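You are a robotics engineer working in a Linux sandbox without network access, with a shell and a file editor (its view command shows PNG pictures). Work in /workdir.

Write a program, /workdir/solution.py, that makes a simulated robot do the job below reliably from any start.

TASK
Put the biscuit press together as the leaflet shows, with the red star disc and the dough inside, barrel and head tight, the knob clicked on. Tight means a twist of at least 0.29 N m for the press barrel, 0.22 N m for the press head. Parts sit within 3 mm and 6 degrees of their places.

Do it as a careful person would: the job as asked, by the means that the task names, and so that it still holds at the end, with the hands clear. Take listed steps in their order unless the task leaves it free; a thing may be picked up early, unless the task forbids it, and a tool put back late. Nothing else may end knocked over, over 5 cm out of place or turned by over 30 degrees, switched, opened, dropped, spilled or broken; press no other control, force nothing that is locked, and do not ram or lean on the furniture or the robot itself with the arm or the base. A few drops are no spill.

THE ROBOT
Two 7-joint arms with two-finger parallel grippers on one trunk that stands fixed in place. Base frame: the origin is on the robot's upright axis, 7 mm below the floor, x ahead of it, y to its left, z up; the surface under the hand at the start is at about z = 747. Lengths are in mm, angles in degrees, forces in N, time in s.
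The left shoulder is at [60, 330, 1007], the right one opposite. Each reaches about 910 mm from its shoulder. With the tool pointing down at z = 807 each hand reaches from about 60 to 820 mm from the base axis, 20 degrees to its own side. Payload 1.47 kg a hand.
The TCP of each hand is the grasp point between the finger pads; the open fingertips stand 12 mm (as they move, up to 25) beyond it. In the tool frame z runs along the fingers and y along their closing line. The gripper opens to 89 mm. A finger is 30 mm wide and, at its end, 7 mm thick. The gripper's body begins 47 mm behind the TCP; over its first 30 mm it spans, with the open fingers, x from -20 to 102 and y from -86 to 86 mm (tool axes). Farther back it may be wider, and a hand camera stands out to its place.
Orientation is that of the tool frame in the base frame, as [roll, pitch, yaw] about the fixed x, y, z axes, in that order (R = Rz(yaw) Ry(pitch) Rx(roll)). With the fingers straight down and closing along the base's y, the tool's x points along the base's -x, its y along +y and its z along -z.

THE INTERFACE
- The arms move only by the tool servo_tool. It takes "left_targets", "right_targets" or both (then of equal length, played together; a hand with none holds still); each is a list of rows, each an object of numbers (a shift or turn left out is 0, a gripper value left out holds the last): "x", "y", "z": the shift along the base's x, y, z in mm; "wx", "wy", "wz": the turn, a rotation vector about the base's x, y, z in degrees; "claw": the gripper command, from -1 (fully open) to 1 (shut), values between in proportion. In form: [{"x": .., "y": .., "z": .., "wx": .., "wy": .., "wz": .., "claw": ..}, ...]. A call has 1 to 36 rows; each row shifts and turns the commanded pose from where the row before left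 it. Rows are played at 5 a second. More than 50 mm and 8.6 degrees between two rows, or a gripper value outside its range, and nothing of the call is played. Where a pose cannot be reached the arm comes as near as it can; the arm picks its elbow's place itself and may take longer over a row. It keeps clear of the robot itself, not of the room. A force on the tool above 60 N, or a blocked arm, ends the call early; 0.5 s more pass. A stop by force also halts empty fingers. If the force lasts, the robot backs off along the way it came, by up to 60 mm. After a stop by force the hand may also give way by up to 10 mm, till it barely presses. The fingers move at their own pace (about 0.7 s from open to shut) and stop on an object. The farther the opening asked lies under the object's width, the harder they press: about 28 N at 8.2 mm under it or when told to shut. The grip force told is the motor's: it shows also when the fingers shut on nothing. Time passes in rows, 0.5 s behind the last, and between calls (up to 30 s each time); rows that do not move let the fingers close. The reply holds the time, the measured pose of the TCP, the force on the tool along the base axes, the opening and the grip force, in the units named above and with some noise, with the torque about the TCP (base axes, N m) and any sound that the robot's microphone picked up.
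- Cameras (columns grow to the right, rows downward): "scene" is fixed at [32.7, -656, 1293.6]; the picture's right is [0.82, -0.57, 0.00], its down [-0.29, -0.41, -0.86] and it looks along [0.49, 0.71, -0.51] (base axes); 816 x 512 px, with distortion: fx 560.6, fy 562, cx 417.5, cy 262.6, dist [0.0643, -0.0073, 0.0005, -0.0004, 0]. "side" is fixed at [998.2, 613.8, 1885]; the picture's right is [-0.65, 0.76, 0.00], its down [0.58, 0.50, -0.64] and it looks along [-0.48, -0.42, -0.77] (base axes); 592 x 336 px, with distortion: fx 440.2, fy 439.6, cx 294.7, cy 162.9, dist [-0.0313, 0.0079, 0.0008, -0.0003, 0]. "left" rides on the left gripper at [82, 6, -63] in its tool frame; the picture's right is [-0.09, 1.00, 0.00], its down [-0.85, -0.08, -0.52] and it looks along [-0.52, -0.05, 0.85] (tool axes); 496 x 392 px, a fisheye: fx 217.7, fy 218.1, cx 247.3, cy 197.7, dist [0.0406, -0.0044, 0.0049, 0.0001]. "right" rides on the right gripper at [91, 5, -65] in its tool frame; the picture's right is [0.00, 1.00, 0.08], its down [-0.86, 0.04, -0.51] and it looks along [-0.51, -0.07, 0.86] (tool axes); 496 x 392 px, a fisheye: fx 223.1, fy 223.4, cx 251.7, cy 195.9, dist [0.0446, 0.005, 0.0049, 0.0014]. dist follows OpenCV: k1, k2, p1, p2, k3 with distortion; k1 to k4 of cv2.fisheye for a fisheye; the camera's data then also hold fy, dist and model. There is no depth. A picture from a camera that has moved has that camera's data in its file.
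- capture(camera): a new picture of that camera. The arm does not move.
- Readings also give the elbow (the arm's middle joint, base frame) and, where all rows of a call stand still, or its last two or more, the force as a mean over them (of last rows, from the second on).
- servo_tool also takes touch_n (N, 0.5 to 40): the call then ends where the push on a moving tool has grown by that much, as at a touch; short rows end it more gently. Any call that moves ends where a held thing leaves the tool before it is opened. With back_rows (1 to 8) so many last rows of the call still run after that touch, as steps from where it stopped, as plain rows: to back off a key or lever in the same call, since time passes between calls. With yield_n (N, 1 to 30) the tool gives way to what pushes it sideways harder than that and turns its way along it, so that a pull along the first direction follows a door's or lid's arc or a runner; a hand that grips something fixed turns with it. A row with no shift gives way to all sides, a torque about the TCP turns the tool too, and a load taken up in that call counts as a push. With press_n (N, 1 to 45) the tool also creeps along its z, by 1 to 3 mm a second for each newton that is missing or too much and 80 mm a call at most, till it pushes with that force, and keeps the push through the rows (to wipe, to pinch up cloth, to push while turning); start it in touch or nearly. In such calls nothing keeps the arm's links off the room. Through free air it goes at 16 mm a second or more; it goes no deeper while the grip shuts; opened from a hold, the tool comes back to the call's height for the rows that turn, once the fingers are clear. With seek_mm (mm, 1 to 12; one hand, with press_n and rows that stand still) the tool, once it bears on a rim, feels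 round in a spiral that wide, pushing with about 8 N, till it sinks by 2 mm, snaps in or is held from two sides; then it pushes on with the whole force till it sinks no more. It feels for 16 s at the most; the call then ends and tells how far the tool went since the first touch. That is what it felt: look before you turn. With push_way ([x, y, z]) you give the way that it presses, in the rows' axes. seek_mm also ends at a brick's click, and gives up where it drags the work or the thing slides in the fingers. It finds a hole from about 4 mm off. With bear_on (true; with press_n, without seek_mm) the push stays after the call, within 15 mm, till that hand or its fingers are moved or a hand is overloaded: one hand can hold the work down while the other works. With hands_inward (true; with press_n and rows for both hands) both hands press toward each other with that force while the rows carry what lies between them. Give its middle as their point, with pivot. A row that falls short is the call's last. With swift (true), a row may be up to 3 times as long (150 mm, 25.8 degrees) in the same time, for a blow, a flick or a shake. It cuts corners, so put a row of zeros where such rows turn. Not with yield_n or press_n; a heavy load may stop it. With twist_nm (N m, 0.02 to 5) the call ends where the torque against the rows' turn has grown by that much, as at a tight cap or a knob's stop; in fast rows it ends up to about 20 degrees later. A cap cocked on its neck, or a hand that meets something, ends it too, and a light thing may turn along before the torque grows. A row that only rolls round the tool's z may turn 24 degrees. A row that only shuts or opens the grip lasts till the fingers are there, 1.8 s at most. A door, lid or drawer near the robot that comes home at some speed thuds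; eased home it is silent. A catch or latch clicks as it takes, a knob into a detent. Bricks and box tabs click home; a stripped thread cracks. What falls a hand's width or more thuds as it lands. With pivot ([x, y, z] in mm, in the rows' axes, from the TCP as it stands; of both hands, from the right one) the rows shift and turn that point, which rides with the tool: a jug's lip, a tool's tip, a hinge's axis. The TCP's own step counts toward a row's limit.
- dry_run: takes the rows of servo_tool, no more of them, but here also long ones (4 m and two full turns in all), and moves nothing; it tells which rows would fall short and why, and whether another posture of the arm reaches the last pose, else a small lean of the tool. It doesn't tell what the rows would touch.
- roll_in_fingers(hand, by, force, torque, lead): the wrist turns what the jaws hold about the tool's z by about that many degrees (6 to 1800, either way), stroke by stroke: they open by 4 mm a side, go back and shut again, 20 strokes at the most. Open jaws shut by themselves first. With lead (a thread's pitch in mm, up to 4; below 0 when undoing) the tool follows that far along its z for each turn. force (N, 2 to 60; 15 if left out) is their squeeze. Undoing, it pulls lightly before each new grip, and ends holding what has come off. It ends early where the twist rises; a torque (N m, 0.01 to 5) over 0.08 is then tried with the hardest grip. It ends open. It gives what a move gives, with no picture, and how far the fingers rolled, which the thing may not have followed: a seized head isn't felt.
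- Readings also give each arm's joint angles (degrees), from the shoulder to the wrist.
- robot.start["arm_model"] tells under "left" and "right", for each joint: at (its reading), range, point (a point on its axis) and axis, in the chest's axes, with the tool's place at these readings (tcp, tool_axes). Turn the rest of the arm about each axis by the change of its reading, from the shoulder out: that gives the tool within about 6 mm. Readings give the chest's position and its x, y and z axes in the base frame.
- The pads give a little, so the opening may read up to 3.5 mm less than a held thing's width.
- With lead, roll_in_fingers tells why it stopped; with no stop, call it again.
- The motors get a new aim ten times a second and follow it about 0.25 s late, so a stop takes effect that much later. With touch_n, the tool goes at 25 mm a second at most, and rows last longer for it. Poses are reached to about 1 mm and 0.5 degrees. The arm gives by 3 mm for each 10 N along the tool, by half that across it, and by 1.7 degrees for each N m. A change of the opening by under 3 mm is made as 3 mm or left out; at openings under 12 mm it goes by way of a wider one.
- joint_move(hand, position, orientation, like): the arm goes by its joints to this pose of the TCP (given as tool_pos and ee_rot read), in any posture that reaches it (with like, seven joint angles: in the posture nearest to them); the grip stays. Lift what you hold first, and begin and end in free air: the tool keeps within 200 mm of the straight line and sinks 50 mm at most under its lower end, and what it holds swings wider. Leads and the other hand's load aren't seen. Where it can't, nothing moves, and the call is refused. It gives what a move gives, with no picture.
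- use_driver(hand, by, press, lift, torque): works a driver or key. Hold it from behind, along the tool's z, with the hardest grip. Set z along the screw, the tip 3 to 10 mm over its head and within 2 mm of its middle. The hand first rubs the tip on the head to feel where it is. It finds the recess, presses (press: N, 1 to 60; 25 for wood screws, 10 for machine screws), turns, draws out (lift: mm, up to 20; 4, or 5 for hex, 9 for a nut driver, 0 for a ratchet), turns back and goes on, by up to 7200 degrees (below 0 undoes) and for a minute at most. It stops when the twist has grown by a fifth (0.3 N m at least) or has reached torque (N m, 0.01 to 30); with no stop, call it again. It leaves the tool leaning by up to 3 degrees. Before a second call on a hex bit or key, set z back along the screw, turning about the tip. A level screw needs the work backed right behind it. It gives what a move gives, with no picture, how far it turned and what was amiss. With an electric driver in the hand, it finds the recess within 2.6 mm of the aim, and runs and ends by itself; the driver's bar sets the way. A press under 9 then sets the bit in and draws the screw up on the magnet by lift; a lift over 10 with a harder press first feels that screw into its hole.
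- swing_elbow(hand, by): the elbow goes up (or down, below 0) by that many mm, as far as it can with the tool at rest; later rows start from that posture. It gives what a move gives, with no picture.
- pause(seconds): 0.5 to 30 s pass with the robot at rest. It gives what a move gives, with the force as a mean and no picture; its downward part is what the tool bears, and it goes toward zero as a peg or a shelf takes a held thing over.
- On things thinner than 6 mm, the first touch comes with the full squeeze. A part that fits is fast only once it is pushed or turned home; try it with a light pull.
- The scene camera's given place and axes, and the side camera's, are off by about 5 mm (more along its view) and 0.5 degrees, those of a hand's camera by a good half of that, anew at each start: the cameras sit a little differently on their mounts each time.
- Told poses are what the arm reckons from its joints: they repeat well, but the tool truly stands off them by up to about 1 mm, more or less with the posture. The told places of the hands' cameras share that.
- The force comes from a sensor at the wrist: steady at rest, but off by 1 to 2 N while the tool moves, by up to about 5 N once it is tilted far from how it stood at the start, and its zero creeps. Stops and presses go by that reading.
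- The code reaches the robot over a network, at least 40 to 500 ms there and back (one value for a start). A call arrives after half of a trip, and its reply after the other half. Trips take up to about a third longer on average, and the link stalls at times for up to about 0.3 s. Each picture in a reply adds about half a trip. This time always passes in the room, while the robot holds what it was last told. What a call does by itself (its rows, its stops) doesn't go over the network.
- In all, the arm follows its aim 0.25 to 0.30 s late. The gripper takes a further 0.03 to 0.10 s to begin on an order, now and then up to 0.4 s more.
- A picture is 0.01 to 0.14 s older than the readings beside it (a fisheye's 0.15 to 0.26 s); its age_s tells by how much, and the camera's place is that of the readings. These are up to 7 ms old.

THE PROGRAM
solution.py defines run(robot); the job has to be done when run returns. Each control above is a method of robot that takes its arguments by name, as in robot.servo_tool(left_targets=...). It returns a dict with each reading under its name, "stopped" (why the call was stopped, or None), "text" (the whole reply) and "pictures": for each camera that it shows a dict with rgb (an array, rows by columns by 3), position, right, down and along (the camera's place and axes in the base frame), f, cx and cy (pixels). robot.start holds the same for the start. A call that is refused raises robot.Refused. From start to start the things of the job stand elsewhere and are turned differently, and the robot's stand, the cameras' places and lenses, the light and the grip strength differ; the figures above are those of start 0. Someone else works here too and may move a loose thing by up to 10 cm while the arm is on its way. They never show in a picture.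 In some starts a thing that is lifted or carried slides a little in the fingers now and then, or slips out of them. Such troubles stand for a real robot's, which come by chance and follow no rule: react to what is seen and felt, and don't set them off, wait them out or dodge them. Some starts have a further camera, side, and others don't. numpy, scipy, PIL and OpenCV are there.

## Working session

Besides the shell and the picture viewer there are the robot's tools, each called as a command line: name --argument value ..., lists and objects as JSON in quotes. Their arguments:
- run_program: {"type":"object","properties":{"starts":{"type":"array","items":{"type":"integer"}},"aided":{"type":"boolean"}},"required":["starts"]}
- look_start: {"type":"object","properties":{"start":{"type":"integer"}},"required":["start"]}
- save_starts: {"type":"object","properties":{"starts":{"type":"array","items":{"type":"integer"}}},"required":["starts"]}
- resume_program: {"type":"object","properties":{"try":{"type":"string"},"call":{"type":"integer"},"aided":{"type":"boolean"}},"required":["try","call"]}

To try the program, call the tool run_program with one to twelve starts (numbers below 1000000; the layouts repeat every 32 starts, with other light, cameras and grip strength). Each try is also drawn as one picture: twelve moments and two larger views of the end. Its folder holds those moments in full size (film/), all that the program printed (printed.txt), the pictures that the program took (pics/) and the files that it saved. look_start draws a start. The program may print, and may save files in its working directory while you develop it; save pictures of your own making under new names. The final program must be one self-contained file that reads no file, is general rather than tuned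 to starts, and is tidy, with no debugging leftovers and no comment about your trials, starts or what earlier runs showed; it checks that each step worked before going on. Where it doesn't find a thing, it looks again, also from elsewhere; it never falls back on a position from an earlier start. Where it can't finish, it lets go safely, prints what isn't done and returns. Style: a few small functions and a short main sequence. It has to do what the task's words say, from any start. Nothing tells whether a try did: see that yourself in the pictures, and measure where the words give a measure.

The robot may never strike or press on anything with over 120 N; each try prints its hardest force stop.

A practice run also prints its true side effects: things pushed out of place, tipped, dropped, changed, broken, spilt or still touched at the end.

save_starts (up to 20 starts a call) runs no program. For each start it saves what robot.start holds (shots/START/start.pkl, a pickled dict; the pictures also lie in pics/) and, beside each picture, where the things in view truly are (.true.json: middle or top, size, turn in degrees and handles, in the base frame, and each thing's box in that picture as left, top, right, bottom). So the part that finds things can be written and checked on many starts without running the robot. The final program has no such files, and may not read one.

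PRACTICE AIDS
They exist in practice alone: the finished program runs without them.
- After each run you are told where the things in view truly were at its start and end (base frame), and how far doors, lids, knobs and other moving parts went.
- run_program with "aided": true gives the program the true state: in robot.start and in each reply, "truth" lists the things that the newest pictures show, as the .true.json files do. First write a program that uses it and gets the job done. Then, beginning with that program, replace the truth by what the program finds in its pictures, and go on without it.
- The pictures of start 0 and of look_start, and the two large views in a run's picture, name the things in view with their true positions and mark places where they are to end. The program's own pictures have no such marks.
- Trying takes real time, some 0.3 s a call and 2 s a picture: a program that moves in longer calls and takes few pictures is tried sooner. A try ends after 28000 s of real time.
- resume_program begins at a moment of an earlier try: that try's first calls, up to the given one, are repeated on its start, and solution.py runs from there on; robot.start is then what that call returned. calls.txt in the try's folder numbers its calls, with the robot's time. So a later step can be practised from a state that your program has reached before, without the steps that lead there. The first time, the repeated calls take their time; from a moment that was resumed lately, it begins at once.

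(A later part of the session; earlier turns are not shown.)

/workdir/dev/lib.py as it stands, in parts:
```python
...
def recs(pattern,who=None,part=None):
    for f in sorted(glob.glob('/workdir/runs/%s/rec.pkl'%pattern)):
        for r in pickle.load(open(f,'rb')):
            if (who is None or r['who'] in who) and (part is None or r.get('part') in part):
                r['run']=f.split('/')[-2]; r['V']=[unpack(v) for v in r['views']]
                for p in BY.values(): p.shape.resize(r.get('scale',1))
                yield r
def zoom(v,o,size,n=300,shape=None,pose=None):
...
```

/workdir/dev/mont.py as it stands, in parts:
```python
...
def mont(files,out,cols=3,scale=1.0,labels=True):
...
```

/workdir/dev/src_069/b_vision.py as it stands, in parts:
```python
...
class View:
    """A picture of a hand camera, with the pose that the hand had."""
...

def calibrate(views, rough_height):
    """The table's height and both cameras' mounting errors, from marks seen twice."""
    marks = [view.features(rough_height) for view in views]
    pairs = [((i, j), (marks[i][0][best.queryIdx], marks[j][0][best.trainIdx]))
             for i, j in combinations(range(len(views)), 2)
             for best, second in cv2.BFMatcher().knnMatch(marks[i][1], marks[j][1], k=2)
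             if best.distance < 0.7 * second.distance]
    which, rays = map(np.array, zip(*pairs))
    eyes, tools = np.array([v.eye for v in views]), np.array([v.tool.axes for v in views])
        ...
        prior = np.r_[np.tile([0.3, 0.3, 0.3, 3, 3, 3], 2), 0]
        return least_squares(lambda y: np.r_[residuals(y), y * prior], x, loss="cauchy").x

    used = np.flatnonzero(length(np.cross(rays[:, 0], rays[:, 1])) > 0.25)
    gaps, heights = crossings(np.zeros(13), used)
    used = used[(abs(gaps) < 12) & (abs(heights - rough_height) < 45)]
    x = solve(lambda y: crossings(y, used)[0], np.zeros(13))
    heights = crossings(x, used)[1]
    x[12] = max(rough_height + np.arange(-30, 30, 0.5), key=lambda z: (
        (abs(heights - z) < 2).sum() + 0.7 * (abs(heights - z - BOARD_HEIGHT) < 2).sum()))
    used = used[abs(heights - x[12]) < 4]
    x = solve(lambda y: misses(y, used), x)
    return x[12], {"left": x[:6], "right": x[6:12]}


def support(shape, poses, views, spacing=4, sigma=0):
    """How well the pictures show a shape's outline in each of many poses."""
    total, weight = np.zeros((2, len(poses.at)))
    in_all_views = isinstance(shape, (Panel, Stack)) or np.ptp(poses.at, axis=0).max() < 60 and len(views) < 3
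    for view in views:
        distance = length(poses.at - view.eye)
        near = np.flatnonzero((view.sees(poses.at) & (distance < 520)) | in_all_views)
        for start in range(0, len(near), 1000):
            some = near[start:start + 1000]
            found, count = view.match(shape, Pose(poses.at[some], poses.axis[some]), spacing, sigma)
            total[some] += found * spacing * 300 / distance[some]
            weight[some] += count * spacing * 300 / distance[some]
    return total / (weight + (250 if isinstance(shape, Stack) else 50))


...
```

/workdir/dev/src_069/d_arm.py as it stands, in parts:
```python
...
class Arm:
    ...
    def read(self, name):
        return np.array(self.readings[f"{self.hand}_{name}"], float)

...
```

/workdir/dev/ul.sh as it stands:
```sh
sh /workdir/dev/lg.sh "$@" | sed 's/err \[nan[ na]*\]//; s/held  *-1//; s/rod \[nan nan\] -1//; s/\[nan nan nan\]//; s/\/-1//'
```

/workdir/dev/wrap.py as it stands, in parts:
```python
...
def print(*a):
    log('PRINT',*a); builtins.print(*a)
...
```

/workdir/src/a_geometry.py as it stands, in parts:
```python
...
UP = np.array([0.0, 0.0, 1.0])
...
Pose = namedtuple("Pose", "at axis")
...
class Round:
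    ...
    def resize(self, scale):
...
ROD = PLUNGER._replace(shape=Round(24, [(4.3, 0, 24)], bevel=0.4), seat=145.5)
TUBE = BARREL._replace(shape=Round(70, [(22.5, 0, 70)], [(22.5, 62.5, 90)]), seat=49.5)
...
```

run_program --starts '[140,141,142,144,145,146,147,148]'

```text
start 140: the program ran to its end; ended at 1105 s after 690 calls; force stops 0; side effects: none; picture: runs/071_start140/film.png
truly, at the start (base frame, mm): press foot ring middle [507.0, -23.0, 750.0], turned 30.0 degrees; star disc middle [381.0, 294.0, 767.0], turned -107.0 degrees; sealing ring middle [472.0, 253.0, 765.0], turned 129.0 degrees; dough log middle [580.0, 437.0, 763.0], turned 62.0 degrees; plunger middle [395.0, -222.0, 802.0], turned 28.0 degrees; stop collar middle [334.0, -210.0, 759.0], turned 89.0 degrees; press barrel middle [592.0, 326.0, 774.0], turned -101.0 degrees; press head middle [468.0, -416.0, 745.0], turned 63.0 degrees; plunger knob middle [345.0, -410.0, 750.0], turned -37.0 degrees; diamond disc middle [390.0, 237.0, 767.0], turned -83.0 degrees; disc stand middle [471.0, 307.0, 751.0], turned -83.0 degrees; flower disc middle [375.0, 355.0, 767.0], turned -83.0 degrees; plunger stand middle [432.0, -288.0, 749.0], turned -91.0 degrees; biscuit press leaflet middle [765.0, -132.0, 869.0], turned -82.0 degrees
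truly, at the end (base frame, mm): press foot ring middle [508.0, -28.0, 750.0], turned 31.0 degrees; star disc middle [507.0, -29.0, 749.0], turned -128.0 degrees; sealing ring middle [507.0, -28.0, 753.0], turned 104.0 degrees; dough log middle [508.0, -29.0, 777.0], turned 65.0 degrees; plunger middle [508.0, -28.0, 853.0], turned 27.0 degrees; stop collar middle [507.0, -28.0, 868.0], turned 91.0 degrees; press barrel middle [508.0, -28.0, 804.0], turned -91.0 degrees; press head middle [508.0, -28.0, 852.0], turned -74.0 degrees; plunger knob middle [508.0, -28.0, 907.0], turned -22.0 degrees; flower disc middle [375.0, 355.0, 767.0], turned -83.0 degrees; diamond disc middle [390.0, 237.0, 767.0], turned -83.0 degrees; plunger stand middle [432.0, -288.0, 749.0], turned -91.0 degrees; disc stand middle [471.0, 307.0, 751.0], turned -83.0 degrees
The barrel took a twist of 0.46 N m.
The head took a twist of 0.38 N m.
The press is put together.

start 141: the program ran to its end; ended at 1412 s after 804 calls; force stops 0; side effects: none; picture: runs/071_start141/film.png
truly, at the start (base frame, mm): press foot ring middle [655.0, 36.0, 763.0], turned -149.0 degrees; star disc middle [505.0, 389.0, 779.0], turned -116.0 degrees; sealing ring middle [524.0, 298.0, 778.0], turned -137.0 degrees; dough log middle [598.0, 376.0, 791.0], turned 73.0 degrees; plunger middle [527.0, -400.0, 800.0], turned -60.0 degrees; stop collar middle [466.0, -236.0, 772.0], turned -179.0 degrees; press barrel middle [716.0, 388.0, 772.0], turned -57.0 degrees; press head middle [670.0, -145.0, 758.0], turned -82.0 degrees; plunger knob middle [590.0, -287.0, 778.0], turned -139.0 degrees; diamond disc middle [461.0, 351.0, 779.0], turned -137.0 degrees; plunger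 stand middle [569.0, -281.0, 762.0], turned -95.0 degrees; disc stand middle [564.0, 329.0, 763.0], turned -137.0 degrees; flower disc middle [549.0, 432.0, 779.0], turned -137.0 degrees
truly, at the end (base frame, mm): press foot ring middle [505.0, -7.0, 763.0], turned 166.0 degrees; star disc middle [505.0, -8.0, 762.0], turned -86.0 degrees; sealing ring middle [504.0, -8.0, 765.0], turned -122.0 degrees; dough log middle [504.0, -8.0, 790.0], turned 70.0 degrees; plunger middle [505.0, -7.0, 867.0], turned -61.0 degrees; stop collar middle [504.0, -7.0, 882.0], turned 86.0 degrees; press barrel middle [505.0, -7.0, 818.0], turned 117.0 degrees; press head middle [505.0, -7.0, 866.0], turned -5.0 degrees; plunger knob middle [505.0, -7.0, 922.0], turned -137.0 degrees; diamond disc middle [461.0, 351.0, 779.0], turned -137.0 degrees; flower disc middle [549.0, 432.0, 779.0], turned -137.0 degrees; disc stand middle [564.0, 329.0, 763.0], turned -137.0 degrees; plunger stand middle [569.0, -281.0, 762.0], turned -95.0 degrees
set the barrel on: its other end has to go down
The barrel took a twist of 0.47 N m.
the head: it slipped from the fingers
set the head on: it was not in its place
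set the head on: it was laid down to be taken by its top
The head took a twist of 0.39 N m.
put the collar on: the fingers did not get round it
The press is put together.

start 142: the program ran to its end; ended at 1894 s after 1193 calls; force stops 0; side effects: none; picture: runs/071_start142/film.png
truly, at the start (base frame, mm): press foot ring middle [468.0, -63.0, 758.0], turned 126.0 degrees; star disc middle [315.0, 280.0, 776.0], turned 89.0 degrees; sealing ring middle [395.0, 235.0, 774.0], turned -64.0 degrees; dough log middle [478.0, 411.0, 771.0], turned -104.0 degrees; plunger middle [421.0, -226.0, 810.0], turned 132.0 degrees; stop collar middle [538.0, -244.0, 767.0], turned 104.0 degrees; press barrel middle [537.0, 216.0, 782.0], turned -93.0 degrees; press head middle [417.0, -319.0, 768.0], turned 76.0 degrees; plunger knob middle [268.0, -354.0, 758.0], turned -68.0 degrees; plunger stand middle [415.0, -265.0, 757.0], turned -104.0 degrees; diamond disc middle [317.0, 222.0, 776.0], turned -90.0 degrees; disc stand middle [405.0, 279.0, 760.0], turned -90.0 degrees; flower disc middle [317.0, 336.0, 776.0], turned -90.0 degrees; biscuit press leaflet middle [721.0, 73.0, 877.0], turned -91.0 degrees
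truly, at the end (base frame, mm): press foot ring middle [469.0, -68.0, 758.0], turned 122.0 degrees; star disc middle [468.0, -68.0, 758.0], turned 71.0 degrees; sealing ring middle [469.0, -67.0, 761.0], turned -80.0 degrees; dough log middle [468.0, -68.0, 785.0], turned -103.0 degrees; plunger middle [469.0, -68.0, 862.0], turned 132.0 degrees; stop collar middle [538.0, -244.0, 767.0], turned 104.0 degrees; press barrel middle [469.0, -68.0, 813.0], turned 81.0 degrees; press head middle [417.0, -319.0, 768.0], turned 76.0 degrees; plunger knob middle [268.0, -354.0, 758.0], turned -68.0 degrees; flower disc middle [318.0, 336.0, 776.0], turned -90.0 degrees; disc stand middle [406.0, 279.0, 760.0], turned -90.0 degrees; plunger stand middle [415.0, -265.0, 757.0], turned -104.0 degrees; diamond disc middle [318.0, 222.0, 776.0], turned -90.0 degrees
The barrel took a twist of 0.49 N m.
put the plunger in: it was not in its place
put the plunger in: there was no room to take it
put the plunger in: it was not where it had been
put the plunger in: there was no room to take it
put the plunger in: it was not where it had been
put the plunger in: the fingers did not get round it
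put the plunger in: it was not where it had been
put the plunger in: the fingers did not get round it
put the plunger in: it was not where it had been
put the plunger in: it was not where it had been
put the plunger in: the fingers did not get round it
put the plunger in: the fingers did not get round it
put the plunger in: the fingers did not get round it
put the plunger in: the fingers did not get round it
Stopped, as 14 attempts failed. Not done: put the plunger in, set the head on, screw the head tight, put the collar on, click the knob on, check the press.

start 144: the program ran to its end; ended at 433 s after 280 calls; force stops 0; side effects: none; picture: runs/071_start144/film.png
truly, at the start (base frame, mm): press foot ring middle [661.0, -105.0, 760.0], turned 41.0 degrees; star disc middle [511.0, 109.0, 778.0], turned -70.0 degrees; sealing ring middle [606.0, 98.0, 776.0], turned 116.0 degrees; dough log middle [676.0, 322.0, 773.0], turned -48.0 degrees; plunger middle [414.0, -403.0, 814.0], turned 84.0 degrees; stop collar middle [522.0, -302.0, 755.0], turned 90.0 degrees; press barrel middle [735.0, 212.0, 779.0], turned -21.0 degrees; press head middle [680.0, -356.0, 766.0], turned -166.0 degrees; plunger knob middle [523.0, -416.0, 776.0], turned 4.0 degrees; plunger stand middle [542.0, -424.0, 759.0], turned -102.0 degrees; flower disc middle [492.0, 161.0, 778.0], turned -67.0 degrees; diamond disc middle [535.0, 58.0, 778.0], turned -67.0 degrees; disc stand middle [592.0, 142.0, 762.0], turned -67.0 degrees
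truly, at the end (base frame, mm): press foot ring middle [661.0, -105.0, 760.0], turned 41.0 degrees; star disc middle [511.0, 109.0, 778.0], turned -70.0 degrees; sealing ring middle [606.0, 98.0, 776.0], turned 116.0 degrees; dough log middle [676.0, 322.0, 773.0], turned -48.0 degrees; plunger middle [414.0, -403.0, 814.0], turned 84.0 degrees; stop collar middle [522.0, -302.0, 755.0], turned 90.0 degrees; press barrel middle [735.0, 212.0, 779.0], turned -21.0 degrees; press head middle [680.0, -356.0, 766.0], turned -166.0 degrees; plunger knob middle [523.0, -416.0, 776.0], turned 4.0 degrees; plunger stand middle [542.0, -424.0, 759.0], turned -102.0 degrees; flower disc middle [492.0, 161.0, 778.0], turned -67.0 degrees
stand the foot ring up: there was no room to take it
stand the foot ring up: there was no room to take it
stand the foot ring up: there was no room to take it
stand the foot ring up: there was no room to take it
stand the foot ring up: there was no room to take it
stand the foot ring up: there was no room to take it
stand the foot ring up: there was no room to take it
stand the foot ring up: there was no room to take it
stand the foot ring up: there was no room to take it
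stand the foot ring up: there was no room to take it
stand the foot ring up: there was no room to take it
stand the foot ring up: there was no room to take it
stand the foot ring up: there was no room to take it
stand the foot ring up: there was no room to take it
Stopped, as 14 attempts failed. Not done: stand the foot ring up, put the star disc in, put the sealing ring in, set the barrel on, screw the barrel tight, put the dough in, put the plunger in, set the head on, screw the head tight, put the collar on, click the knob on, check the press.

start 145: the program ran to its end; ended at 1112 s after 727 calls; force stops 0; side effects: none; picture: runs/071_start145/film.png
truly, at the start (base frame, mm): press foot ring middle [420.0, 63.0, 745.0], turned -116.0 degrees; star disc middle [391.0, 263.0, 762.0], turned -98.0 degrees; sealing ring middle [467.0, 211.0, 760.0], turned -104.0 degrees; dough log middle [567.0, 253.0, 774.0], turned -62.0 degrees; plunger middle [320.0, -222.0, 783.0], turned -77.0 degrees; stop collar middle [499.0, -363.0, 754.0], turned -32.0 degrees; press barrel middle [500.0, 342.0, 769.0], turned -158.0 degrees; press head middle [285.0, -366.0, 752.0], turned 140.0 degrees; plunger knob middle [421.0, -297.0, 761.0], turned -161.0 degrees; diamond disc middle [391.0, 205.0, 762.0], turned -93.0 degrees; flower disc middle [397.0, 320.0, 762.0], turned -93.0 degrees; disc stand middle [479.0, 258.0, 746.0], turned -93.0 degrees; plunger stand middle [425.0, -367.0, 744.0], turned -90.0 degrees; biscuit press leaflet middle [742.0, -58.0, 864.0], turned -95.0 degrees
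truly, at the end (base frame, mm): press foot ring middle [421.0, 51.0, 745.0], turned -112.0 degrees; star disc middle [421.0, 52.0, 744.0], turned -89.0 degrees; sealing ring middle [421.0, 52.0, 748.0], turned -112.0 degrees; dough log middle [421.0, 53.0, 773.0], turned -68.0 degrees; plunger middle [420.0, 52.0, 851.0], turned -75.0 degrees; stop collar middle [420.0, 52.0, 866.0], turned -36.0 degrees; press barrel middle [421.0, 51.0, 801.0], turned -42.0 degrees; press head middle [421.0, 51.0, 849.0], turned -50.0 degrees; plunger knob middle [420.0, 52.0, 907.0], turned -160.0 degrees; flower disc middle [397.0, 320.0, 762.0], turned -93.0 degrees; plunger stand middle [425.0, -367.0, 744.0], turned -90.0 degrees; diamond disc middle [391.0, 205.0, 762.0], turned -93.0 degrees; disc stand middle [479.0, 258.0, 746.0], turned -93.0 degrees
screw the barrel tight: it was not home and tight at a twist of 0.48 N m
The barrel took a twist of 0.67 N m.
The head took a twist of 0.37 N m.
The press is put together.

start 146: the program ran to its end; ended at 1016 s after 676 calls; force stops 0; side effects: none; picture: runs/071_start146/film.png
truly, at the start (base frame, mm): press foot ring middle [611.0, -12.0, 748.0], turned 61.0 degrees; star disc middle [503.0, 320.0, 765.0], turned -102.0 degrees; sealing ring middle [594.0, 287.0, 764.0], turned -59.0 degrees; dough log middle [676.0, 424.0, 776.0], turned -28.0 degrees; plunger middle [406.0, -285.0, 785.0], turned 106.0 degrees; stop collar middle [659.0, -280.0, 757.0], turned -30.0 degrees; press barrel middle [597.0, 397.0, 772.0], turned -103.0 degrees; press head middle [459.0, -173.0, 753.0], turned 14.0 degrees; plunger knob middle [479.0, -397.0, 748.0], turned -173.0 degrees; plunger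 stand middle [566.0, -280.0, 747.0], turned -102.0 degrees; diamond disc middle [515.0, 266.0, 765.0], turned -79.0 degrees; biscuit press leaflet middle [880.0, -117.0, 867.0], turned -92.0 degrees; flower disc middle [494.0, 375.0, 765.0], turned -79.0 degrees; disc stand middle [589.0, 337.0, 749.0], turned -79.0 degrees
truly, at the end (base frame, mm): press foot ring middle [520.0, 9.0, 748.0], turned 99.0 degrees; star disc middle [519.0, 9.0, 747.0], turned -110.0 degrees; sealing ring middle [520.0, 8.0, 750.0], turned -70.0 degrees; dough log middle [520.0, 9.0, 775.0], turned -92.0 degrees; plunger middle [520.0, 8.0, 851.0], turned 94.0 degrees; stop collar middle [520.0, 8.0, 866.0], turned -43.0 degrees; press barrel middle [520.0, 9.0, 802.0], turned 159.0 degrees; press head middle [520.0, 9.0, 850.0], turned 118.0 degrees; plunger knob middle [520.0, 8.0, 905.0], turned -158.0 degrees; flower disc middle [494.0, 375.0, 765.0], turned -79.0 degrees; diamond disc middle [515.0, 266.0, 765.0], turned -79.0 degrees; disc stand middle [589.0, 337.0, 749.0], turned -79.0 degrees; plunger stand middle [566.0, -280.0, 747.0], turned -102.0 degrees
The barrel took a twist of 0.50 N m.
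The head took a twist of 0.36 N m.
The press is put together.

start 147: the program ran to its end; ended at 1253 s after 776 calls; force stops 0; side effects: none; picture: runs/071_start147/film.png
truly, at the start (base frame, mm): press foot ring middle [497.0, -124.0, 756.0], turned 34.0 degrees; star disc middle [520.0, 252.0, 773.0], turned -91.0 degrees; sealing ring middle [595.0, 200.0, 771.0], turned 97.0 degrees; dough log middle [422.0, 151.0, 768.0], turned 10.0 degrees; plunger middle [547.0, -472.0, 807.0], turned -171.0 degrees; stop collar middle [579.0, -226.0, 750.0], turned -5.0 degrees; press barrel middle [806.0, 212.0, 764.0], turned -5.0 degrees; press head middle [531.0, -328.0, 766.0], turned 156.0 degrees; plunger knob middle [455.0, -388.0, 771.0], turned -54.0 degrees; diamond disc middle [514.0, 191.0, 773.0], turned -93.0 degrees; plunger stand middle [497.0, -380.0, 755.0], turned -110.0 degrees; disc stand middle [601.0, 245.0, 757.0], turned -93.0 degrees; flower disc middle [521.0, 308.0, 773.0], turned -93.0 degrees
truly, at the end (base frame, mm): press foot ring middle [494.0, -10.0, 756.0], turned 33.0 degrees; star disc middle [494.0, -10.0, 755.0], turned -98.0 degrees; sealing ring middle [494.0, -11.0, 758.0], turned 77.0 degrees; dough log middle [493.0, -11.0, 782.0], turned -160.0 degrees; plunger middle [494.0, -10.0, 857.0], turned -174.0 degrees; stop collar middle [494.0, -11.0, 872.0], turned -15.0 degrees; press barrel middle [494.0, -10.0, 809.0], turned -88.0 degrees; press head middle [494.0, -10.0, 856.0], turned 172.0 degrees; plunger knob middle [494.0, -10.0, 911.0], turned -55.0 degrees; flower disc middle [521.0, 308.0, 773.0], turned -93.0 degrees; plunger stand middle [497.0, -380.0, 755.0], turned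 -110.0 degrees; diamond disc middle [514.0, 191.0, 773.0], turned -93.0 degrees; disc stand middle [601.0, 245.0, 757.0], turned -93.0 degrees
The barrel took a twist of 0.49 N m.
put the dough in: it was not where it had been
the dough: it slipped from the fingers
put the dough in: it was not in its place
The head took a twist of 0.40 N m.
The press is put together.

start 148: the program ran to its end; ended at 1103 s after 739 calls; force stops 0; side effects: none; picture: runs/071_start148/film.png
truly, at the start (base frame, mm): press foot ring middle [531.0, 170.0, 756.0], turned 99.0 degrees; star disc middle [430.0, 431.0, 774.0], turned 78.0 degrees; sealing ring middle [520.0, 417.0, 772.0], turned -72.0 degrees; dough log middle [392.0, 297.0, 768.0], turned -59.0 degrees; plunger middle [505.0, -108.0, 808.0], turned 96.0 degrees; stop collar middle [664.0, -130.0, 750.0], turned 40.0 degrees; press barrel middle [509.0, 315.0, 764.0], turned -164.0 degrees; press head middle [346.0, -163.0, 766.0], turned -138.0 degrees; plunger knob middle [604.0, -316.0, 756.0], turned -91.0 degrees; plunger stand middle [474.0, -167.0, 755.0], turned -87.0 degrees; diamond disc middle [445.0, 377.0, 774.0], turned -72.0 degrees; flower disc middle [409.0, 485.0, 774.0], turned -72.0 degrees; disc stand middle [509.0, 458.0, 757.0], turned -72.0 degrees
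truly, at the end (base frame, mm): press foot ring middle [434.0, -1.0, 756.0], turned 100.0 degrees; star disc middle [433.0, -1.0, 755.0], turned 66.0 degrees; sealing ring middle [434.0, 0.0, 758.0], turned -86.0 degrees; dough log middle [433.0, -1.0, 783.0], turned -66.0 degrees; plunger middle [434.0, -1.0, 859.0], turned 92.0 degrees; stop collar middle [433.0, -2.0, 874.0], turned 56.0 degrees; press barrel middle [434.0, -1.0, 810.0], turned 123.0 degrees; press head middle [434.0, -1.0, 857.0], turned -87.0 degrees; plunger knob middle [434.0, -1.0, 913.0], turned -66.0 degrees; diamond disc middle [445.0, 377.0, 774.0], turned -72.0 degrees; flower disc middle [409.0, 485.0, 774.0], turned -72.0 degrees; disc stand middle [509.0, 458.0, 757.0], turned -72.0 degrees; plunger stand middle [474.0, -167.0, 755.0], turned -87.0 degrees
The barrel took a twist of 0.45 N m.
The head took a twist of 0.34 N m.
set the knob on: it was laid down to be taken by its top
The press is put together.
```

```bash
cd /workdir; cat dev/lg.sh; sh dev/ul.sh 071_start142 "barrel took" "not where" | cut -c1-190 | head -40; echo ----; sh dev/ul.sh 071_start144 "scene" "zzzz" | cut -c1-190 | head -24; echo; sh dev/ul.sh 071_start145 "tighten" "barrel took" | grep -v "turn " | cut -c1-190 | head -20
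```

```text
# lg.sh run from-pattern to-pattern
awk "/$2/{p=1} p{print} p&&/$3/{exit}" /workdir/runs/$1/log.txt | grep -v "genexpr" | sed "s/\(right\|left\) hand out of reach, approached as far as the arm can/OOR/; s/  */ /g; s/\[ /[/g; s/choose //" | cut -c1-${4:-165}
 291 485 PRINT The barrel took a twist of 0.49 N m.
 294 492 plan_grasp cost -0.4 [478.4 410.5 806. ] x [0.4 0.9 0. ] z [0. 0. -1.] [50.6 34.6] gaps [20. 30. 30.]
 302 501 see pick dough s 0.96 oc 0.00 d [-0.1 0.5 -0.9]  tilt 0
 302 501 plan_grasp cost -0.5 [478.5 411.2 805. ] x [0.3 1. 0. ] z [0. 0. -1.] [50.6 34.6] gaps [19.2 30. 30. ]
 308 508 see pick dough s 0.94 oc 0.00 d [0.1 0.6 0.5]  tilt 0
 309 513 feel False short [0.1 0.2 0.3]
 311 517 grip True 34.6 31.6 2.1
 312 519 hover cost 0.7 [469.9 -67. 923.9] x [0.3 1. 0. ] z [0. 0. -1.] [44.6] gaps [30. 30. 30.]
 318 528 press hover 2 0.43 d [-0.8 -0.4] 
 321 532 see check_hold dough s 0.90 oc 0.00 d [0. 0. -0.9]  tilt 0
 321 532 see check_hold dough s 0.90 oc 0.00 d [0. -0. -0.9]  tilt 0
 321 532 see check_hold dough s 0.90 oc 0.00 d [0. 0. -0.8]  tilt 0
 321 532 press hover 1 0.29 d [-0.9 -0.8] 
 322 538 feel True short [0.5 -0.1 84.7] 
 331 548 press is_seated 2 0.42 d [-1. -0.] 
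 331 548 colour dough oc 0.00 [9. 40. -20.]  -1
 334 558 feel False short [0.2 0.2 -1.4]
 337 564 plan_grasp cost -0.5 [422.6 -224.9 868.9] x [0.2 -1. -0. ] z [0. 0. -1.] [24.5 8.5] gaps [30. 30. 30.]
 345 575 see pick plunger s 0.96 oc 0.00 d [0.1 0.2 -0.6]  tilt 0
 345 575 plan_grasp cost -0.5 [422.8 -224.6 868.3] x [0.3 -1. 0. ] z [0. 0. -1.] [24.5 8.5] gaps [30. 30. 30.]
 351 582 see pick plunger s 0.83 oc 0.00 d [-0.2 -1.6 -0.1]  tilt 3
 352 586 feel False short [0.2 0.5 0.2]
 353 588 grip True 8.5 8.4 27.8
 354 590 hover cost -0.5 [467.9 -67.3 972.2] x [0.3 -1. 0. ] z [0. 0. -1.] [21.4] gaps [30. 30. 30.]
 360 597 press hover 2 0.37 d [2.4 0.4] 
 363 601 see check_hold plunger s 0.95 oc 0.00 d [-0.5 0.2 0.8]  tilt 0
 363 601 see check_hold plunger s 0.95 oc 0.00 d [-0.5 0.1 0.8]  tilt 0
 363 601 see check_hold plunger s 0.95 oc 0.00 d [-0.5 0.1 0.8]  tilt 0
 363 601 press hover 1 0.24 d [0.1 -0.6] 
 364 607 feel True short [-0.3 0.1 18.1] 
 373 618 press is_seated 2 0.36 d [-0.5 -0.5]  
 373 618 see is_seated plunger s 0.27 oc 0.01 d [-0.4 -0.5 -6.1]  tilt 0
 387 634 SEARCH plunger 4 0.51 [619. -93.8 749.8]  tilt 94
 441 714 SEARCH plunger 20 0.48 [617.9 -93.7 752.1]  tilt 94
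 441 714 PRINT put the plunger in: it was not in its place
 457 745 SEARCH plunger 4 0.62 [786.6 -177. 758.8]  tilt 93
 457 745 PRINT put the plunger in: there was no room to take it
 457 745 plan_grasp cost 17.9 [781.8 -188.9 778.4] x [-0.2 0.8 0.5] z [0.2 0.5 -0.8] [15.5 8.5] gaps [0. 14.2 30. ]
 465 760 UNSEEN pick plunger s 0.07 oc 0.00 d [0. 0. 0.]  tilt 93
 482 785 SEARCH plunger 4 0.41 [482.2 -229.6 771.8]  tilt 91
----
 54 77 scene table 768.4 scale 0.99 {'left': array([4.7, -1.9, 0.5, 0.1, -0.3, 0.1]), 'right': array([1.5, -0.4, -2.7, -0.3, -0.2, 0.2])} true table None
 54 77 star disc [511.5 108.9 779.8]  tilt 5
 54 77 knob [521.2 -416.6 779. ]  tilt 7
 54 77 sealing ring [605.9 98.4 778.7]  tilt 1
 54 77 dough [675.3 322.4 776.1]  tilt 1
 54 77 foot ring [660.7 -106.9 763. ]  tilt 2
 54 77 head [678.6 -357.2 766.8]  tilt 24
 54 77 collar [520.7 -302.5 756.4]  tilt 5
 54 77 plunger [413.3 -402.6 818. ]  tilt 0
 54 77 barrel [735. 212.8 781.2]  tilt 102
 54 77 is_workable cost 2.1 [494.2 -43.7 803.9] x [-0.4 0.6 -0.7] z [0.4 -0.6 -0.7] [72] gaps [8.6 20.8 25. ]
 70 129 SEARCH foot ring 4 0.69 [660.4 -105.8 763.1]  tilt 4
 70 129 PRINT stand the foot ring up: there was no room to take it
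 70 129 is_workable cost 2.1 [494.2 -43.7 803.9] x [-0.4 0.6 -0.7] z [0.4 -0.6 -0.7] [72] gaps [8.6 20.8 25. ]
 86 152 SEARCH foot ring 4 0.66 [660.9 -105.8 762.2]  tilt 4
 86 152 PRINT stand the foot ring up: there was no room to take it
 86 152 is_workable cost 2.1 [494.2 -43.7 803.9] x [-0.4 0.6 -0.7] z [0.4 -0.6 -0.7] [72] gaps [8.6 20.8 25. ]
 102 175 SEARCH foot ring 4 0.67 [660.7 -106.1 762.9]  tilt 1
 102 175 PRINT stand the foot ring up: there was no room to take it
 102 175 is_workable cost 2.1 [494.2 -43.7 803.9] x [-0.4 0.6 -0.7] z [0.4 -0.6 -0.7] [72] gaps [8.6 20.8 25. ]
 118 198 SEARCH foot ring 4 0.68 [660.7 -106. 762.7]  tilt 2
 118 198 PRINT stand the foot ring up: there was no room to take it
 118 198 is_workable cost 2.1 [494.2 -43.7 803.9] x [-0.4 0.6 -0.7] z [0.4 -0.6 -0.7] [72] gaps [8.6 20.8 25. ]
 134 221 SEARCH foot ring 4 0.66 [660.6 -105.9 762.9]  tilt 3

 272 434 grip True 45.0 44.8 28.4
 291 462 press is_seated 2 0.26 d [-1.1 2.5] 
 291 462 see is_seated barrel s 0.45 oc 0.00 d [1.2 -5.1 3. ]  tilt 5
 291 462 PRINT screw the barrel tight: it was not home and tight at a twist of 0.48 N m
 293 467 steady cost 1.8 [405. 58.6 765.4] x [-0.7 0.1 -0.7] z [0.7 -0.1 -0.7] [72] gaps [8.6 21.8 30. ]
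 302 478 press steady 2 0.39 d [1. -2.] 
 305 481 press steady 1 0.38 d [-0.1 0.8] 
 306 485 feel False short [-0.3 1.3 -0. ]
 307 487 grip True 55.0 56.0 28.2
 315 495 press take_top 2 0.37 d [0.8 -1.8] 
 318 498 press take_top 1 0.32 d [0.3 0.1] 
 320 502 feel False short [0. -0.1 -0.5]
 321 504 grip True 45.0 44.8 27.7
 322 505 servo right [421.7, 53.1, 861.2] F [0.7, 2.1, 0.5] row 2 (right hand): the torque grew by the amount asked 
 326 510 grip True 45.0 45.2 27.8
 345 538 press is_seated 2 0.28 d [-2.3 3.7] 
 345 538 see is_seated barrel s 0.45 oc 0.00 d [3. -2.8 0.7]  tilt 4
 345 538 PRINT The barrel took a twist of 0.67 N m.
```

```bash
cd /workdir && cat dev/lib.py dev/show.py
```

```text
import pickle,glob,time,sys,warnings,os
exec(open('/workdir/src/a_geometry.py').read()+open('/workdir/src/b_vision.py').read())
np.set_printoptions(precision=1,suppress=True,linewidth=200)
TN={'foot ring':'press foot ring','barrel':'press barrel','dough':'dough log','head':'press head','collar':'stop collar','knob':'plunger knob'}
def loadv(f):
    d=pickle.load(open(f,'rb')); tr=d['truth']
    V=[View(c,c['hand'],Tool(c['p'],c['R']),c['o']) for c in d['views']]
    if 'cal' not in d:
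        d['cal']=calibrate(V,740); pickle.dump(d,open(f,'wb'))
    tz,err=d['cal']
    top=grid(np.arange(420,800,10),np.arange(-500,500,10),[tz])[None]
    white={h:np.ma.median(np.ma.concatenate([(lambda c:c-c[:,1:2])(v.colours(top)[0]) for v in V if v.hand==h]),0).data for h in err}
    for v in V: v.correct(err[v.hand],white[v.hand])
    return V,tz,tr
from mont import mont
BY={p.name:p for p in PARTS+(ROD,)}
def unpack(d):
    v=View.__new__(View); v.picture=d['picture']; v.hand=d['hand']; v.tool=Tool(*d['tool']); v.eye=d['eye']; v.axes=d['axes']; v.white=d['white']; v.rgb=v.picture['rgb'].astype(np.float32)
    v.free=np.unpackbits(d['free'])[:v.rgb.shape[0]*v.rgb.shape[1]].reshape(v.rgb.shape[:2]).astype(np.float32); v.fields={}
    return v
def recs(pattern,who=None,part=None):
    for f in sorted(glob.glob('/workdir/runs/%s/rec.pkl'%pattern)):
        for r in pickle.load(open(f,'rb')):
            if (who is None or r['who'] in who) and (part is None or r.get('part') in part):
                r['run']=f.split('/')[-2]; r['V']=[unpack(v) for v in r['views']]
                for p in BY.values(): p.shape.resize(r.get('scale',1))
                yield r
def zoom(v,o,size,n=300,shape=None,pose=None):
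    d=unit(np.array(o)-v.eye); ex=unit(np.cross(v.axes[1],d)); ey=np.cross(d,ex)
    a,b=np.meshgrid(*[(np.arange(n)-n/2+.5)*size/n]*2)
    im=cv2.remap(v.rgb,*v.pixels(o+a[...,None]*ex+b[...,None]*ey),cv2.INTER_CUBIC)
    im=np.clip(255*(np.clip(im,0,255)/255)**.75,0,255).astype(np.uint8)[:,:,::-1].copy()
    if shape:
        F=shape.frames(pose.axis,v.eye-pose.at); eye=F@(v.eye-pose.at); E=shape.edges(3,length(eye[:2])+1)
        at,al,f,s=E.transpose(1,0,2); seen=((eye-at)*f).sum(1)>=0; seen|=((eye-at)*s).sum(1)>=0
        P=pose.at+at[seen]@F-v.eye; P=P/(P@d)[:,None]*length(o-v.eye)
        for x,y in zip(P@ex,P@ey): cv2.circle(im,(int((x/size+.5)*n),int((y/size+.5)*n)),1,(0,255,0),-1)
    return im
def offline(run,k=None):
    """Scene + fake arms from a run's survey"""
    g=globals(); exec(''.join(open('/workdir/src/%s.py'%n).read() for n in('c_scene','d_arm','e_steps')),g)
    r=next(recs(run,['survey']))
    V=[View(v.picture,v.hand,v.tool,89) for v in r['V']]
    S=Scene(V)
    class R: start=pickle.load(open('/workdir/shots/%d/start.pkl'%(k or 0),'rb'))
    rd=dict(R.start); A={h:Arm(R,h,rd) for h in SIDES}
    return S,A,r['truth'],V
from lib import *
ims=[]
for a in sys.argv[1:]:
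    run,ns=a.split(':'); ns=[int(x) for x in ns.split(',')]
    for r in recs(run):
        if r.get('n') in ns and 'guess' in r:
            p=BY[r['part']]; pose=Pose(*(r['result'] or r['guess']))
            for v in r['V']:
                ims.append(zoom(v,pose.at,max(p.shape.height*1.4,p.shape.radius*3.5,50),300,p.shape,pose)); cv2.putText(ims[-1],'%s %d %s'%(r['run'][4:],r['n'],r['who']),(3,12),0,.45,(0,255,255),1)
mont(ims,'/workdir/v/s.png',min(5,len(ims)))
```

```bash
cd /workdir/dev && cat > t21.py <<'EOF'
from lib import *
ims=[]
for run,ns in (('071_start142',[373]),('071_start145',[291,345])):
    for r in recs(run,['is_seated']):
        if r['n'] in ns:
            p={'plunger':ROD,'barrel':TUBE}[r['part']]; p.shape.resize(r['scale']); pose=Pose(*(r['result'] or r['guess']))
            for v in r['V']: ims.append(zoom(v,pose.at-UP*20,170,400,p.shape,pose))
r=next(recs('071_start144',['survey']))
for i in (0,2): ims.append(cv2.resize(r['V'][i].picture['rgb'][:,:,::-1],(400,400)))
mont(ims,'/workdir/v/s.png',4)
EOF
python3 t21.py; grep -h "is_seated plunger" ../runs/0[56789]*/log.txt | sed 's/.*plunger s//; s/err.*tilt/t/; s/  */ /g' | sort | awk '{printf "%s |", $0} END{print ""}' | sed 's/oc [0-9.]* //g; s/\/-1//g'
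```

```text
 -0.11 d [0. 0. 0.] t 0/0 | 0.21 d [-0.4 -0.1 1. ] t 0/0 | 0.24 d [-0.2 1.5 -1.7] t 0/0 | 0.24 d [ 0. 0.5 -0. ] t 0/0 | 0.25 d [-0.1 -1. -1.6] t 0 | 0.26 d [0. 0.2 0.5] t 7/0 | 0.26 d [0.1 1.6 0.9] t 0/0 | 0.27 d [-0.4 -0.5 -6.1] t 0 | 0.27 d [-2.3 2.2 -0.7] t 0 | 0.28 d [-0.9 -0.4 -1.5] t 0 | 0.28 d [ 0.1 -0.6 -1.3] t 0/0 | 0.29 d [-0.3 0.8 -0.4] t 0 | 0.30 d [ 0.3 -0.3 0.8] t 0/0 | 0.30 d [-0.6 -0.8 -0.2] t 0/0 | 0.30 d [-0.5 1.2 0.6] t 0 | 0.31 d [-0.6 -0.4 0. ] t 0 | 0.31 d [-0.3 0.5 3.1] t 0 | 0.31 d [-0.7 -0.4 -1.7] t 0/0 | 0.31 d [ 0. 2. -0.2] t 0/0 | 0.31 d [ 0.4 0.5 -3.2] t 0/0 | 0.32 d [-0.3 0.8 1.2] t 0/0 | 0.32 d [-0.4 1.6 0.5] t 6/0 | 0.32 d [-0.5 -0.9 -0.1] t 0/0 | 0.33 d [-0.2 0.6 -1.9] t 0/0 | 0.33 d [-0.1 0.5 1. ] t 0/0 | 0.33 d [-0.2 0.1 3.3] t 0/0 | 0.34 d [-0. 0.6 -0.4] t 0/0 | 0.34 d [ 1.2 1. -0.7] t 5 | 0.34 d [-0.8 -0.5 -4. ] t 0/0 | 0.34 d [-0.2 1. -0.1] t 0 | 0.35 d [-0.3 -0.6 -1.7] t 0 | 0.35 d [-0.6 0.4 -1.1] t 0/0 | 0.35 d [-1.4 0. -0. ] t 0/0 | 0.35 d [-0.4 1.2 -1.9] t 0/0 | 0.35 d [ 0.4 -0.1 0.6] t 0/0 | 0.36 d [-0.1 0.5 -3.1] t 0/0 | 0.37 d [-0.6 1.1 1.8] t 0/0 | 0.37 d [ 0.1 0.7 -0.8] t 0 | 0.37 d [-0.3 0.2 0.4] t 0/0 | 0.37 d [-0.2 0.7 -0.3] t 0 | 0.38 d [-0.2 0.6 -0.3] t 0/0 | 0.38 d [ 0.1 -0.2 2.5] t 0/0 | 0.39 d [-0.1 0.8 -2.2] t 0 | 0.39 d [ 0. -0.2 -0.1] t 0 | 0.39 d [ 0.2 -0. 0.6] t 0 | 0.39 d [-0.3 0. -0.1] t 0/0 | 0.39 d [-0.1 0.6 -0.4] t 0/0 | 0.40 d [-0.5 -0.6 -1. ] t 0 | 0.40 d [ 0.3 -0.4 0.6] t 0/0 | 0.40 d [-0.3 -0.1 2.1] t 0 | 0.40 d [0.1 0.3 0.3] t 0/0 | 0.40 d [-0.1 0.4 0.6] t 0/0 | 0.40 d [-0.1 -0.2 0.6] t 0/0 | 0.40 d [ 0.2 -0.1 1.6] t 0 | 0.40 d [ 0. 0.8 -0. ] t 0/0 | 0.42 d [-0. 0.3 0.4] t 0 | 0.42 d [0.5 0.6 0.8] t 0/0 | 0.43 d [0. 0.1 0.3] t 0/0 | 0.43 d [-0.4 0.1 0.4] t 0/0 | 0.43 d [-0.1 0. 0.1] t 0/0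 | 0.44 d [-0.6 0.5 -1.2] t 0 | 0.45 d [-0.4 0.1 2.3] t 0/0 | 0.45 d [-0.1 0.2 -0.3] t 0/0 | 0.46 d [-0.5 0.1 -1. ] t 0 | 0.46 d [-0. 0.4 -1.2] t 0 | 0.46 d [-0.2 -0.1 0. ] t 0/0 | 0.47 d [0.1 0.2 1.1] t 0/0 | 0.49 d [-0.2 0.2 -1.7] t 0/0 | 0.49 d [-0.2 0.4 0.4] t 0/0 | 0.49 d [ 0.4 0.1 -0. ] t 0/0 | 0.50 d [-0.3 0.3 -0.6] t 0 | 0.53 d [-0.2 1. 1.3] t 0/0 | 0.55 d [-0.3 -0.2 -0.1] t 0/0 | 0.58 d [-0.5 0.6 -0.8] t 0 |
```

View /workdir/v/s.png

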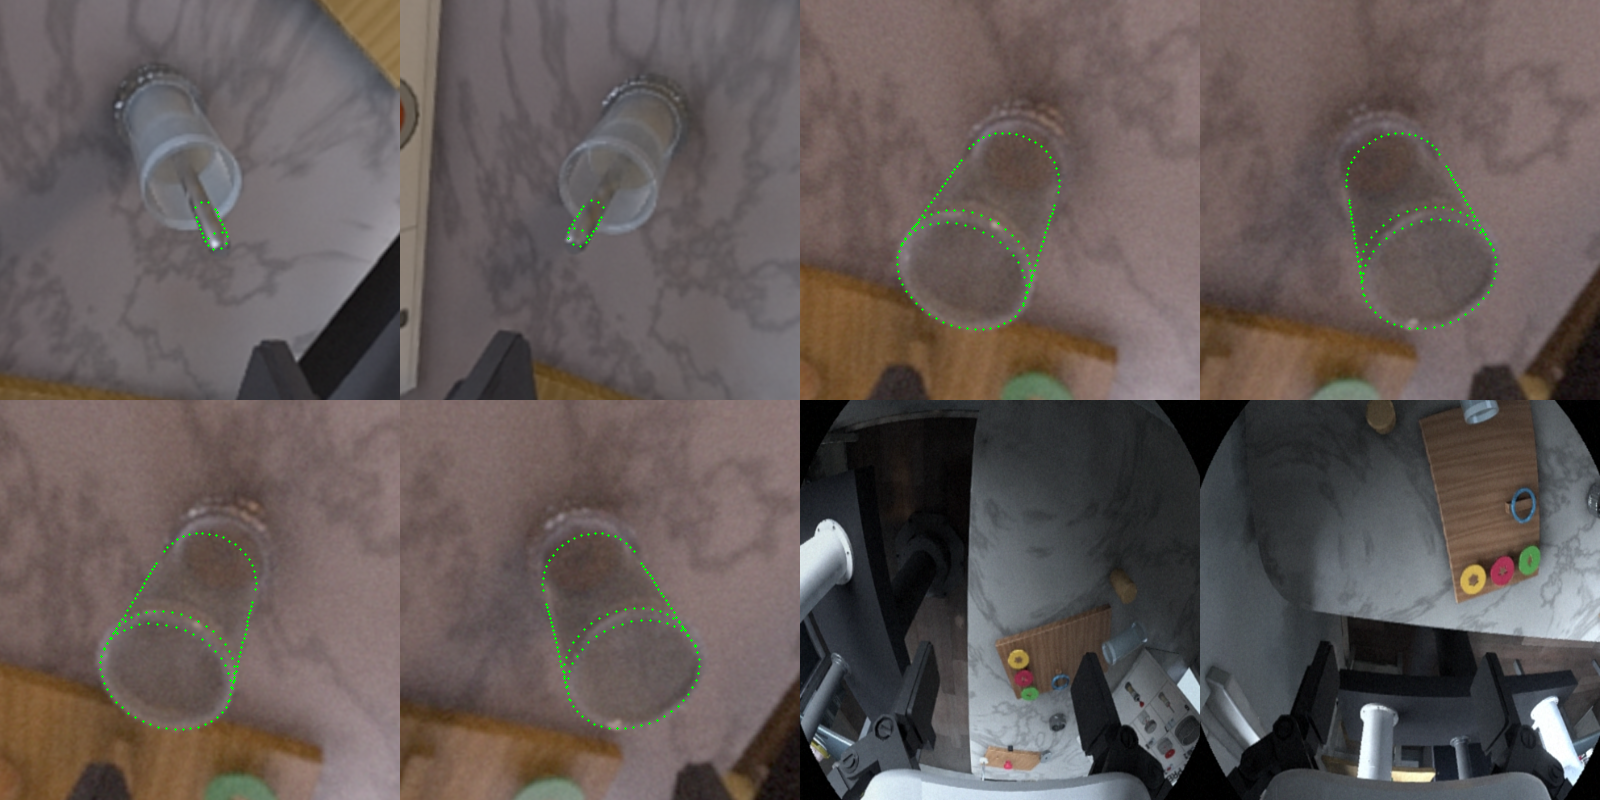

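```bash
cd /workdir/dev && cat > t22.py <<'EOF'
from lib import *
src=open('/workdir/src/b_vision.py').read()
src=src[src.index('def calibrate'):src.index('def support')].replace("    x[12] = max(","    global H,X1; H=heights; X1=x.copy()\n    x[12] = max(")
exec(src)
for run in sys.argv[1:]:
  for r in recs(run,['survey']):
    V=[View(v.picture,v.hand,v.tool,89) for v in r['V']]
    tz,err=calibrate(V,747)
    print(r['run'],'%.1f'%tz,len(H),np.histogram(H,np.arange(721,783,3))[0])
    if len(sys.argv)==2: print(X1,err)
EOF
python3 t22.py 071_start144; python3 t22.py '071_start14[0-25-8]' '069_*'; python3 -c "print(list(range(721,783,3)))"
```

```text
071_start144 768.4 342 [ 0  2  2  2  4  3  8 12 25 28 14 15 10 14 19 21 13 21 37 53]
[ 3.8 -2.2  1.3 -0.  -0.1  0.2  2.5 -0.1 -0.9 -0.2 -0.3  0.1  0. ] {'left': array([ 4.7, -1.9,  0.5,  0.1, -0.3,  0.1]), 'right': array([ 1.5, -0.4, -2.7, -0.3, -0.2,  0.2])}
071_start140 735.9 1979 [  2   4  22  81 828 561  56  26  22  65  60  20  29  25  40  52  13  13  12  14]
071_start141 749.1 2047 [   0    0    1    0    1    7    9   17  197 1305  155   50   36   43   57   22   21   13   25   31]
071_start142 746.2 3166 [   0    0    1    5    5   12   34  671 1735  256   50   36   61   83   53   34   34   30   30   23]
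071_start145 729.9 840 [ 13  31 122 224  66  38  29  30  41  33  21  22  23  43  49  10   7   3   8   4]
071_start146 734.3 674 [  2   2   6  45 155  44  25  30  21  36  33  18  21  23  75  74  20  10   6   8]
071_start147 742.2 3140 [   3    4    5    5   11   61  924 1409  141   63   39   78   69   34   28   57   79   82   24    6]
071_start148 742.0 2921 [   0    0    2    5   24   91  762 1647  103   48   29   44   52   17   18   17   18   20    5    5]
069_start131 734.6 2255 [   9    9   21  162 1382  269   47   35   40   85   41   22   21   22   19   14   14    8   11    2]
069_start132 745.6 1783 [  2   3   0   3   2   8  34 316 958 122  61  44  32  63  28  16  14  19  11  13]
069_start133 738.6 572 [  2   3   2   7  10  37 148  45  25  32  24  47  31  16  15  32  24  25  17   7]
069_start134 730.9 2870 [  11   44  667 1621  124   30   27   39   56   36   28   18   23   36   35   10    2    9    9    6]
069_start135 744.9 2034 [  1   2   6   5   4  12  75 730 727  92  37  33  39  64  27  20  28  31  38  27]
069_start137 731.7 2212 [  10   30  182 1212  241   74   51   48   66   49   30   36   31   33   32   16    2    6   12   16]
069_start138 737.7 2544 [   1    4    7   15  155 1403  415   82   58   48   76   31   28   15   30   37   67   18   12   10]
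069_start139 731.6 4135 [  13   46  283 2753  581   66   39   45   80   50   24   24   29   14   17    3    3    3    3    6]
[721, 724, 727, 730, 733, 736, 739, 742, 745, 748, 751, 754, 757, 760, 763, 766, 769, 772, 775, 778, 781]
```

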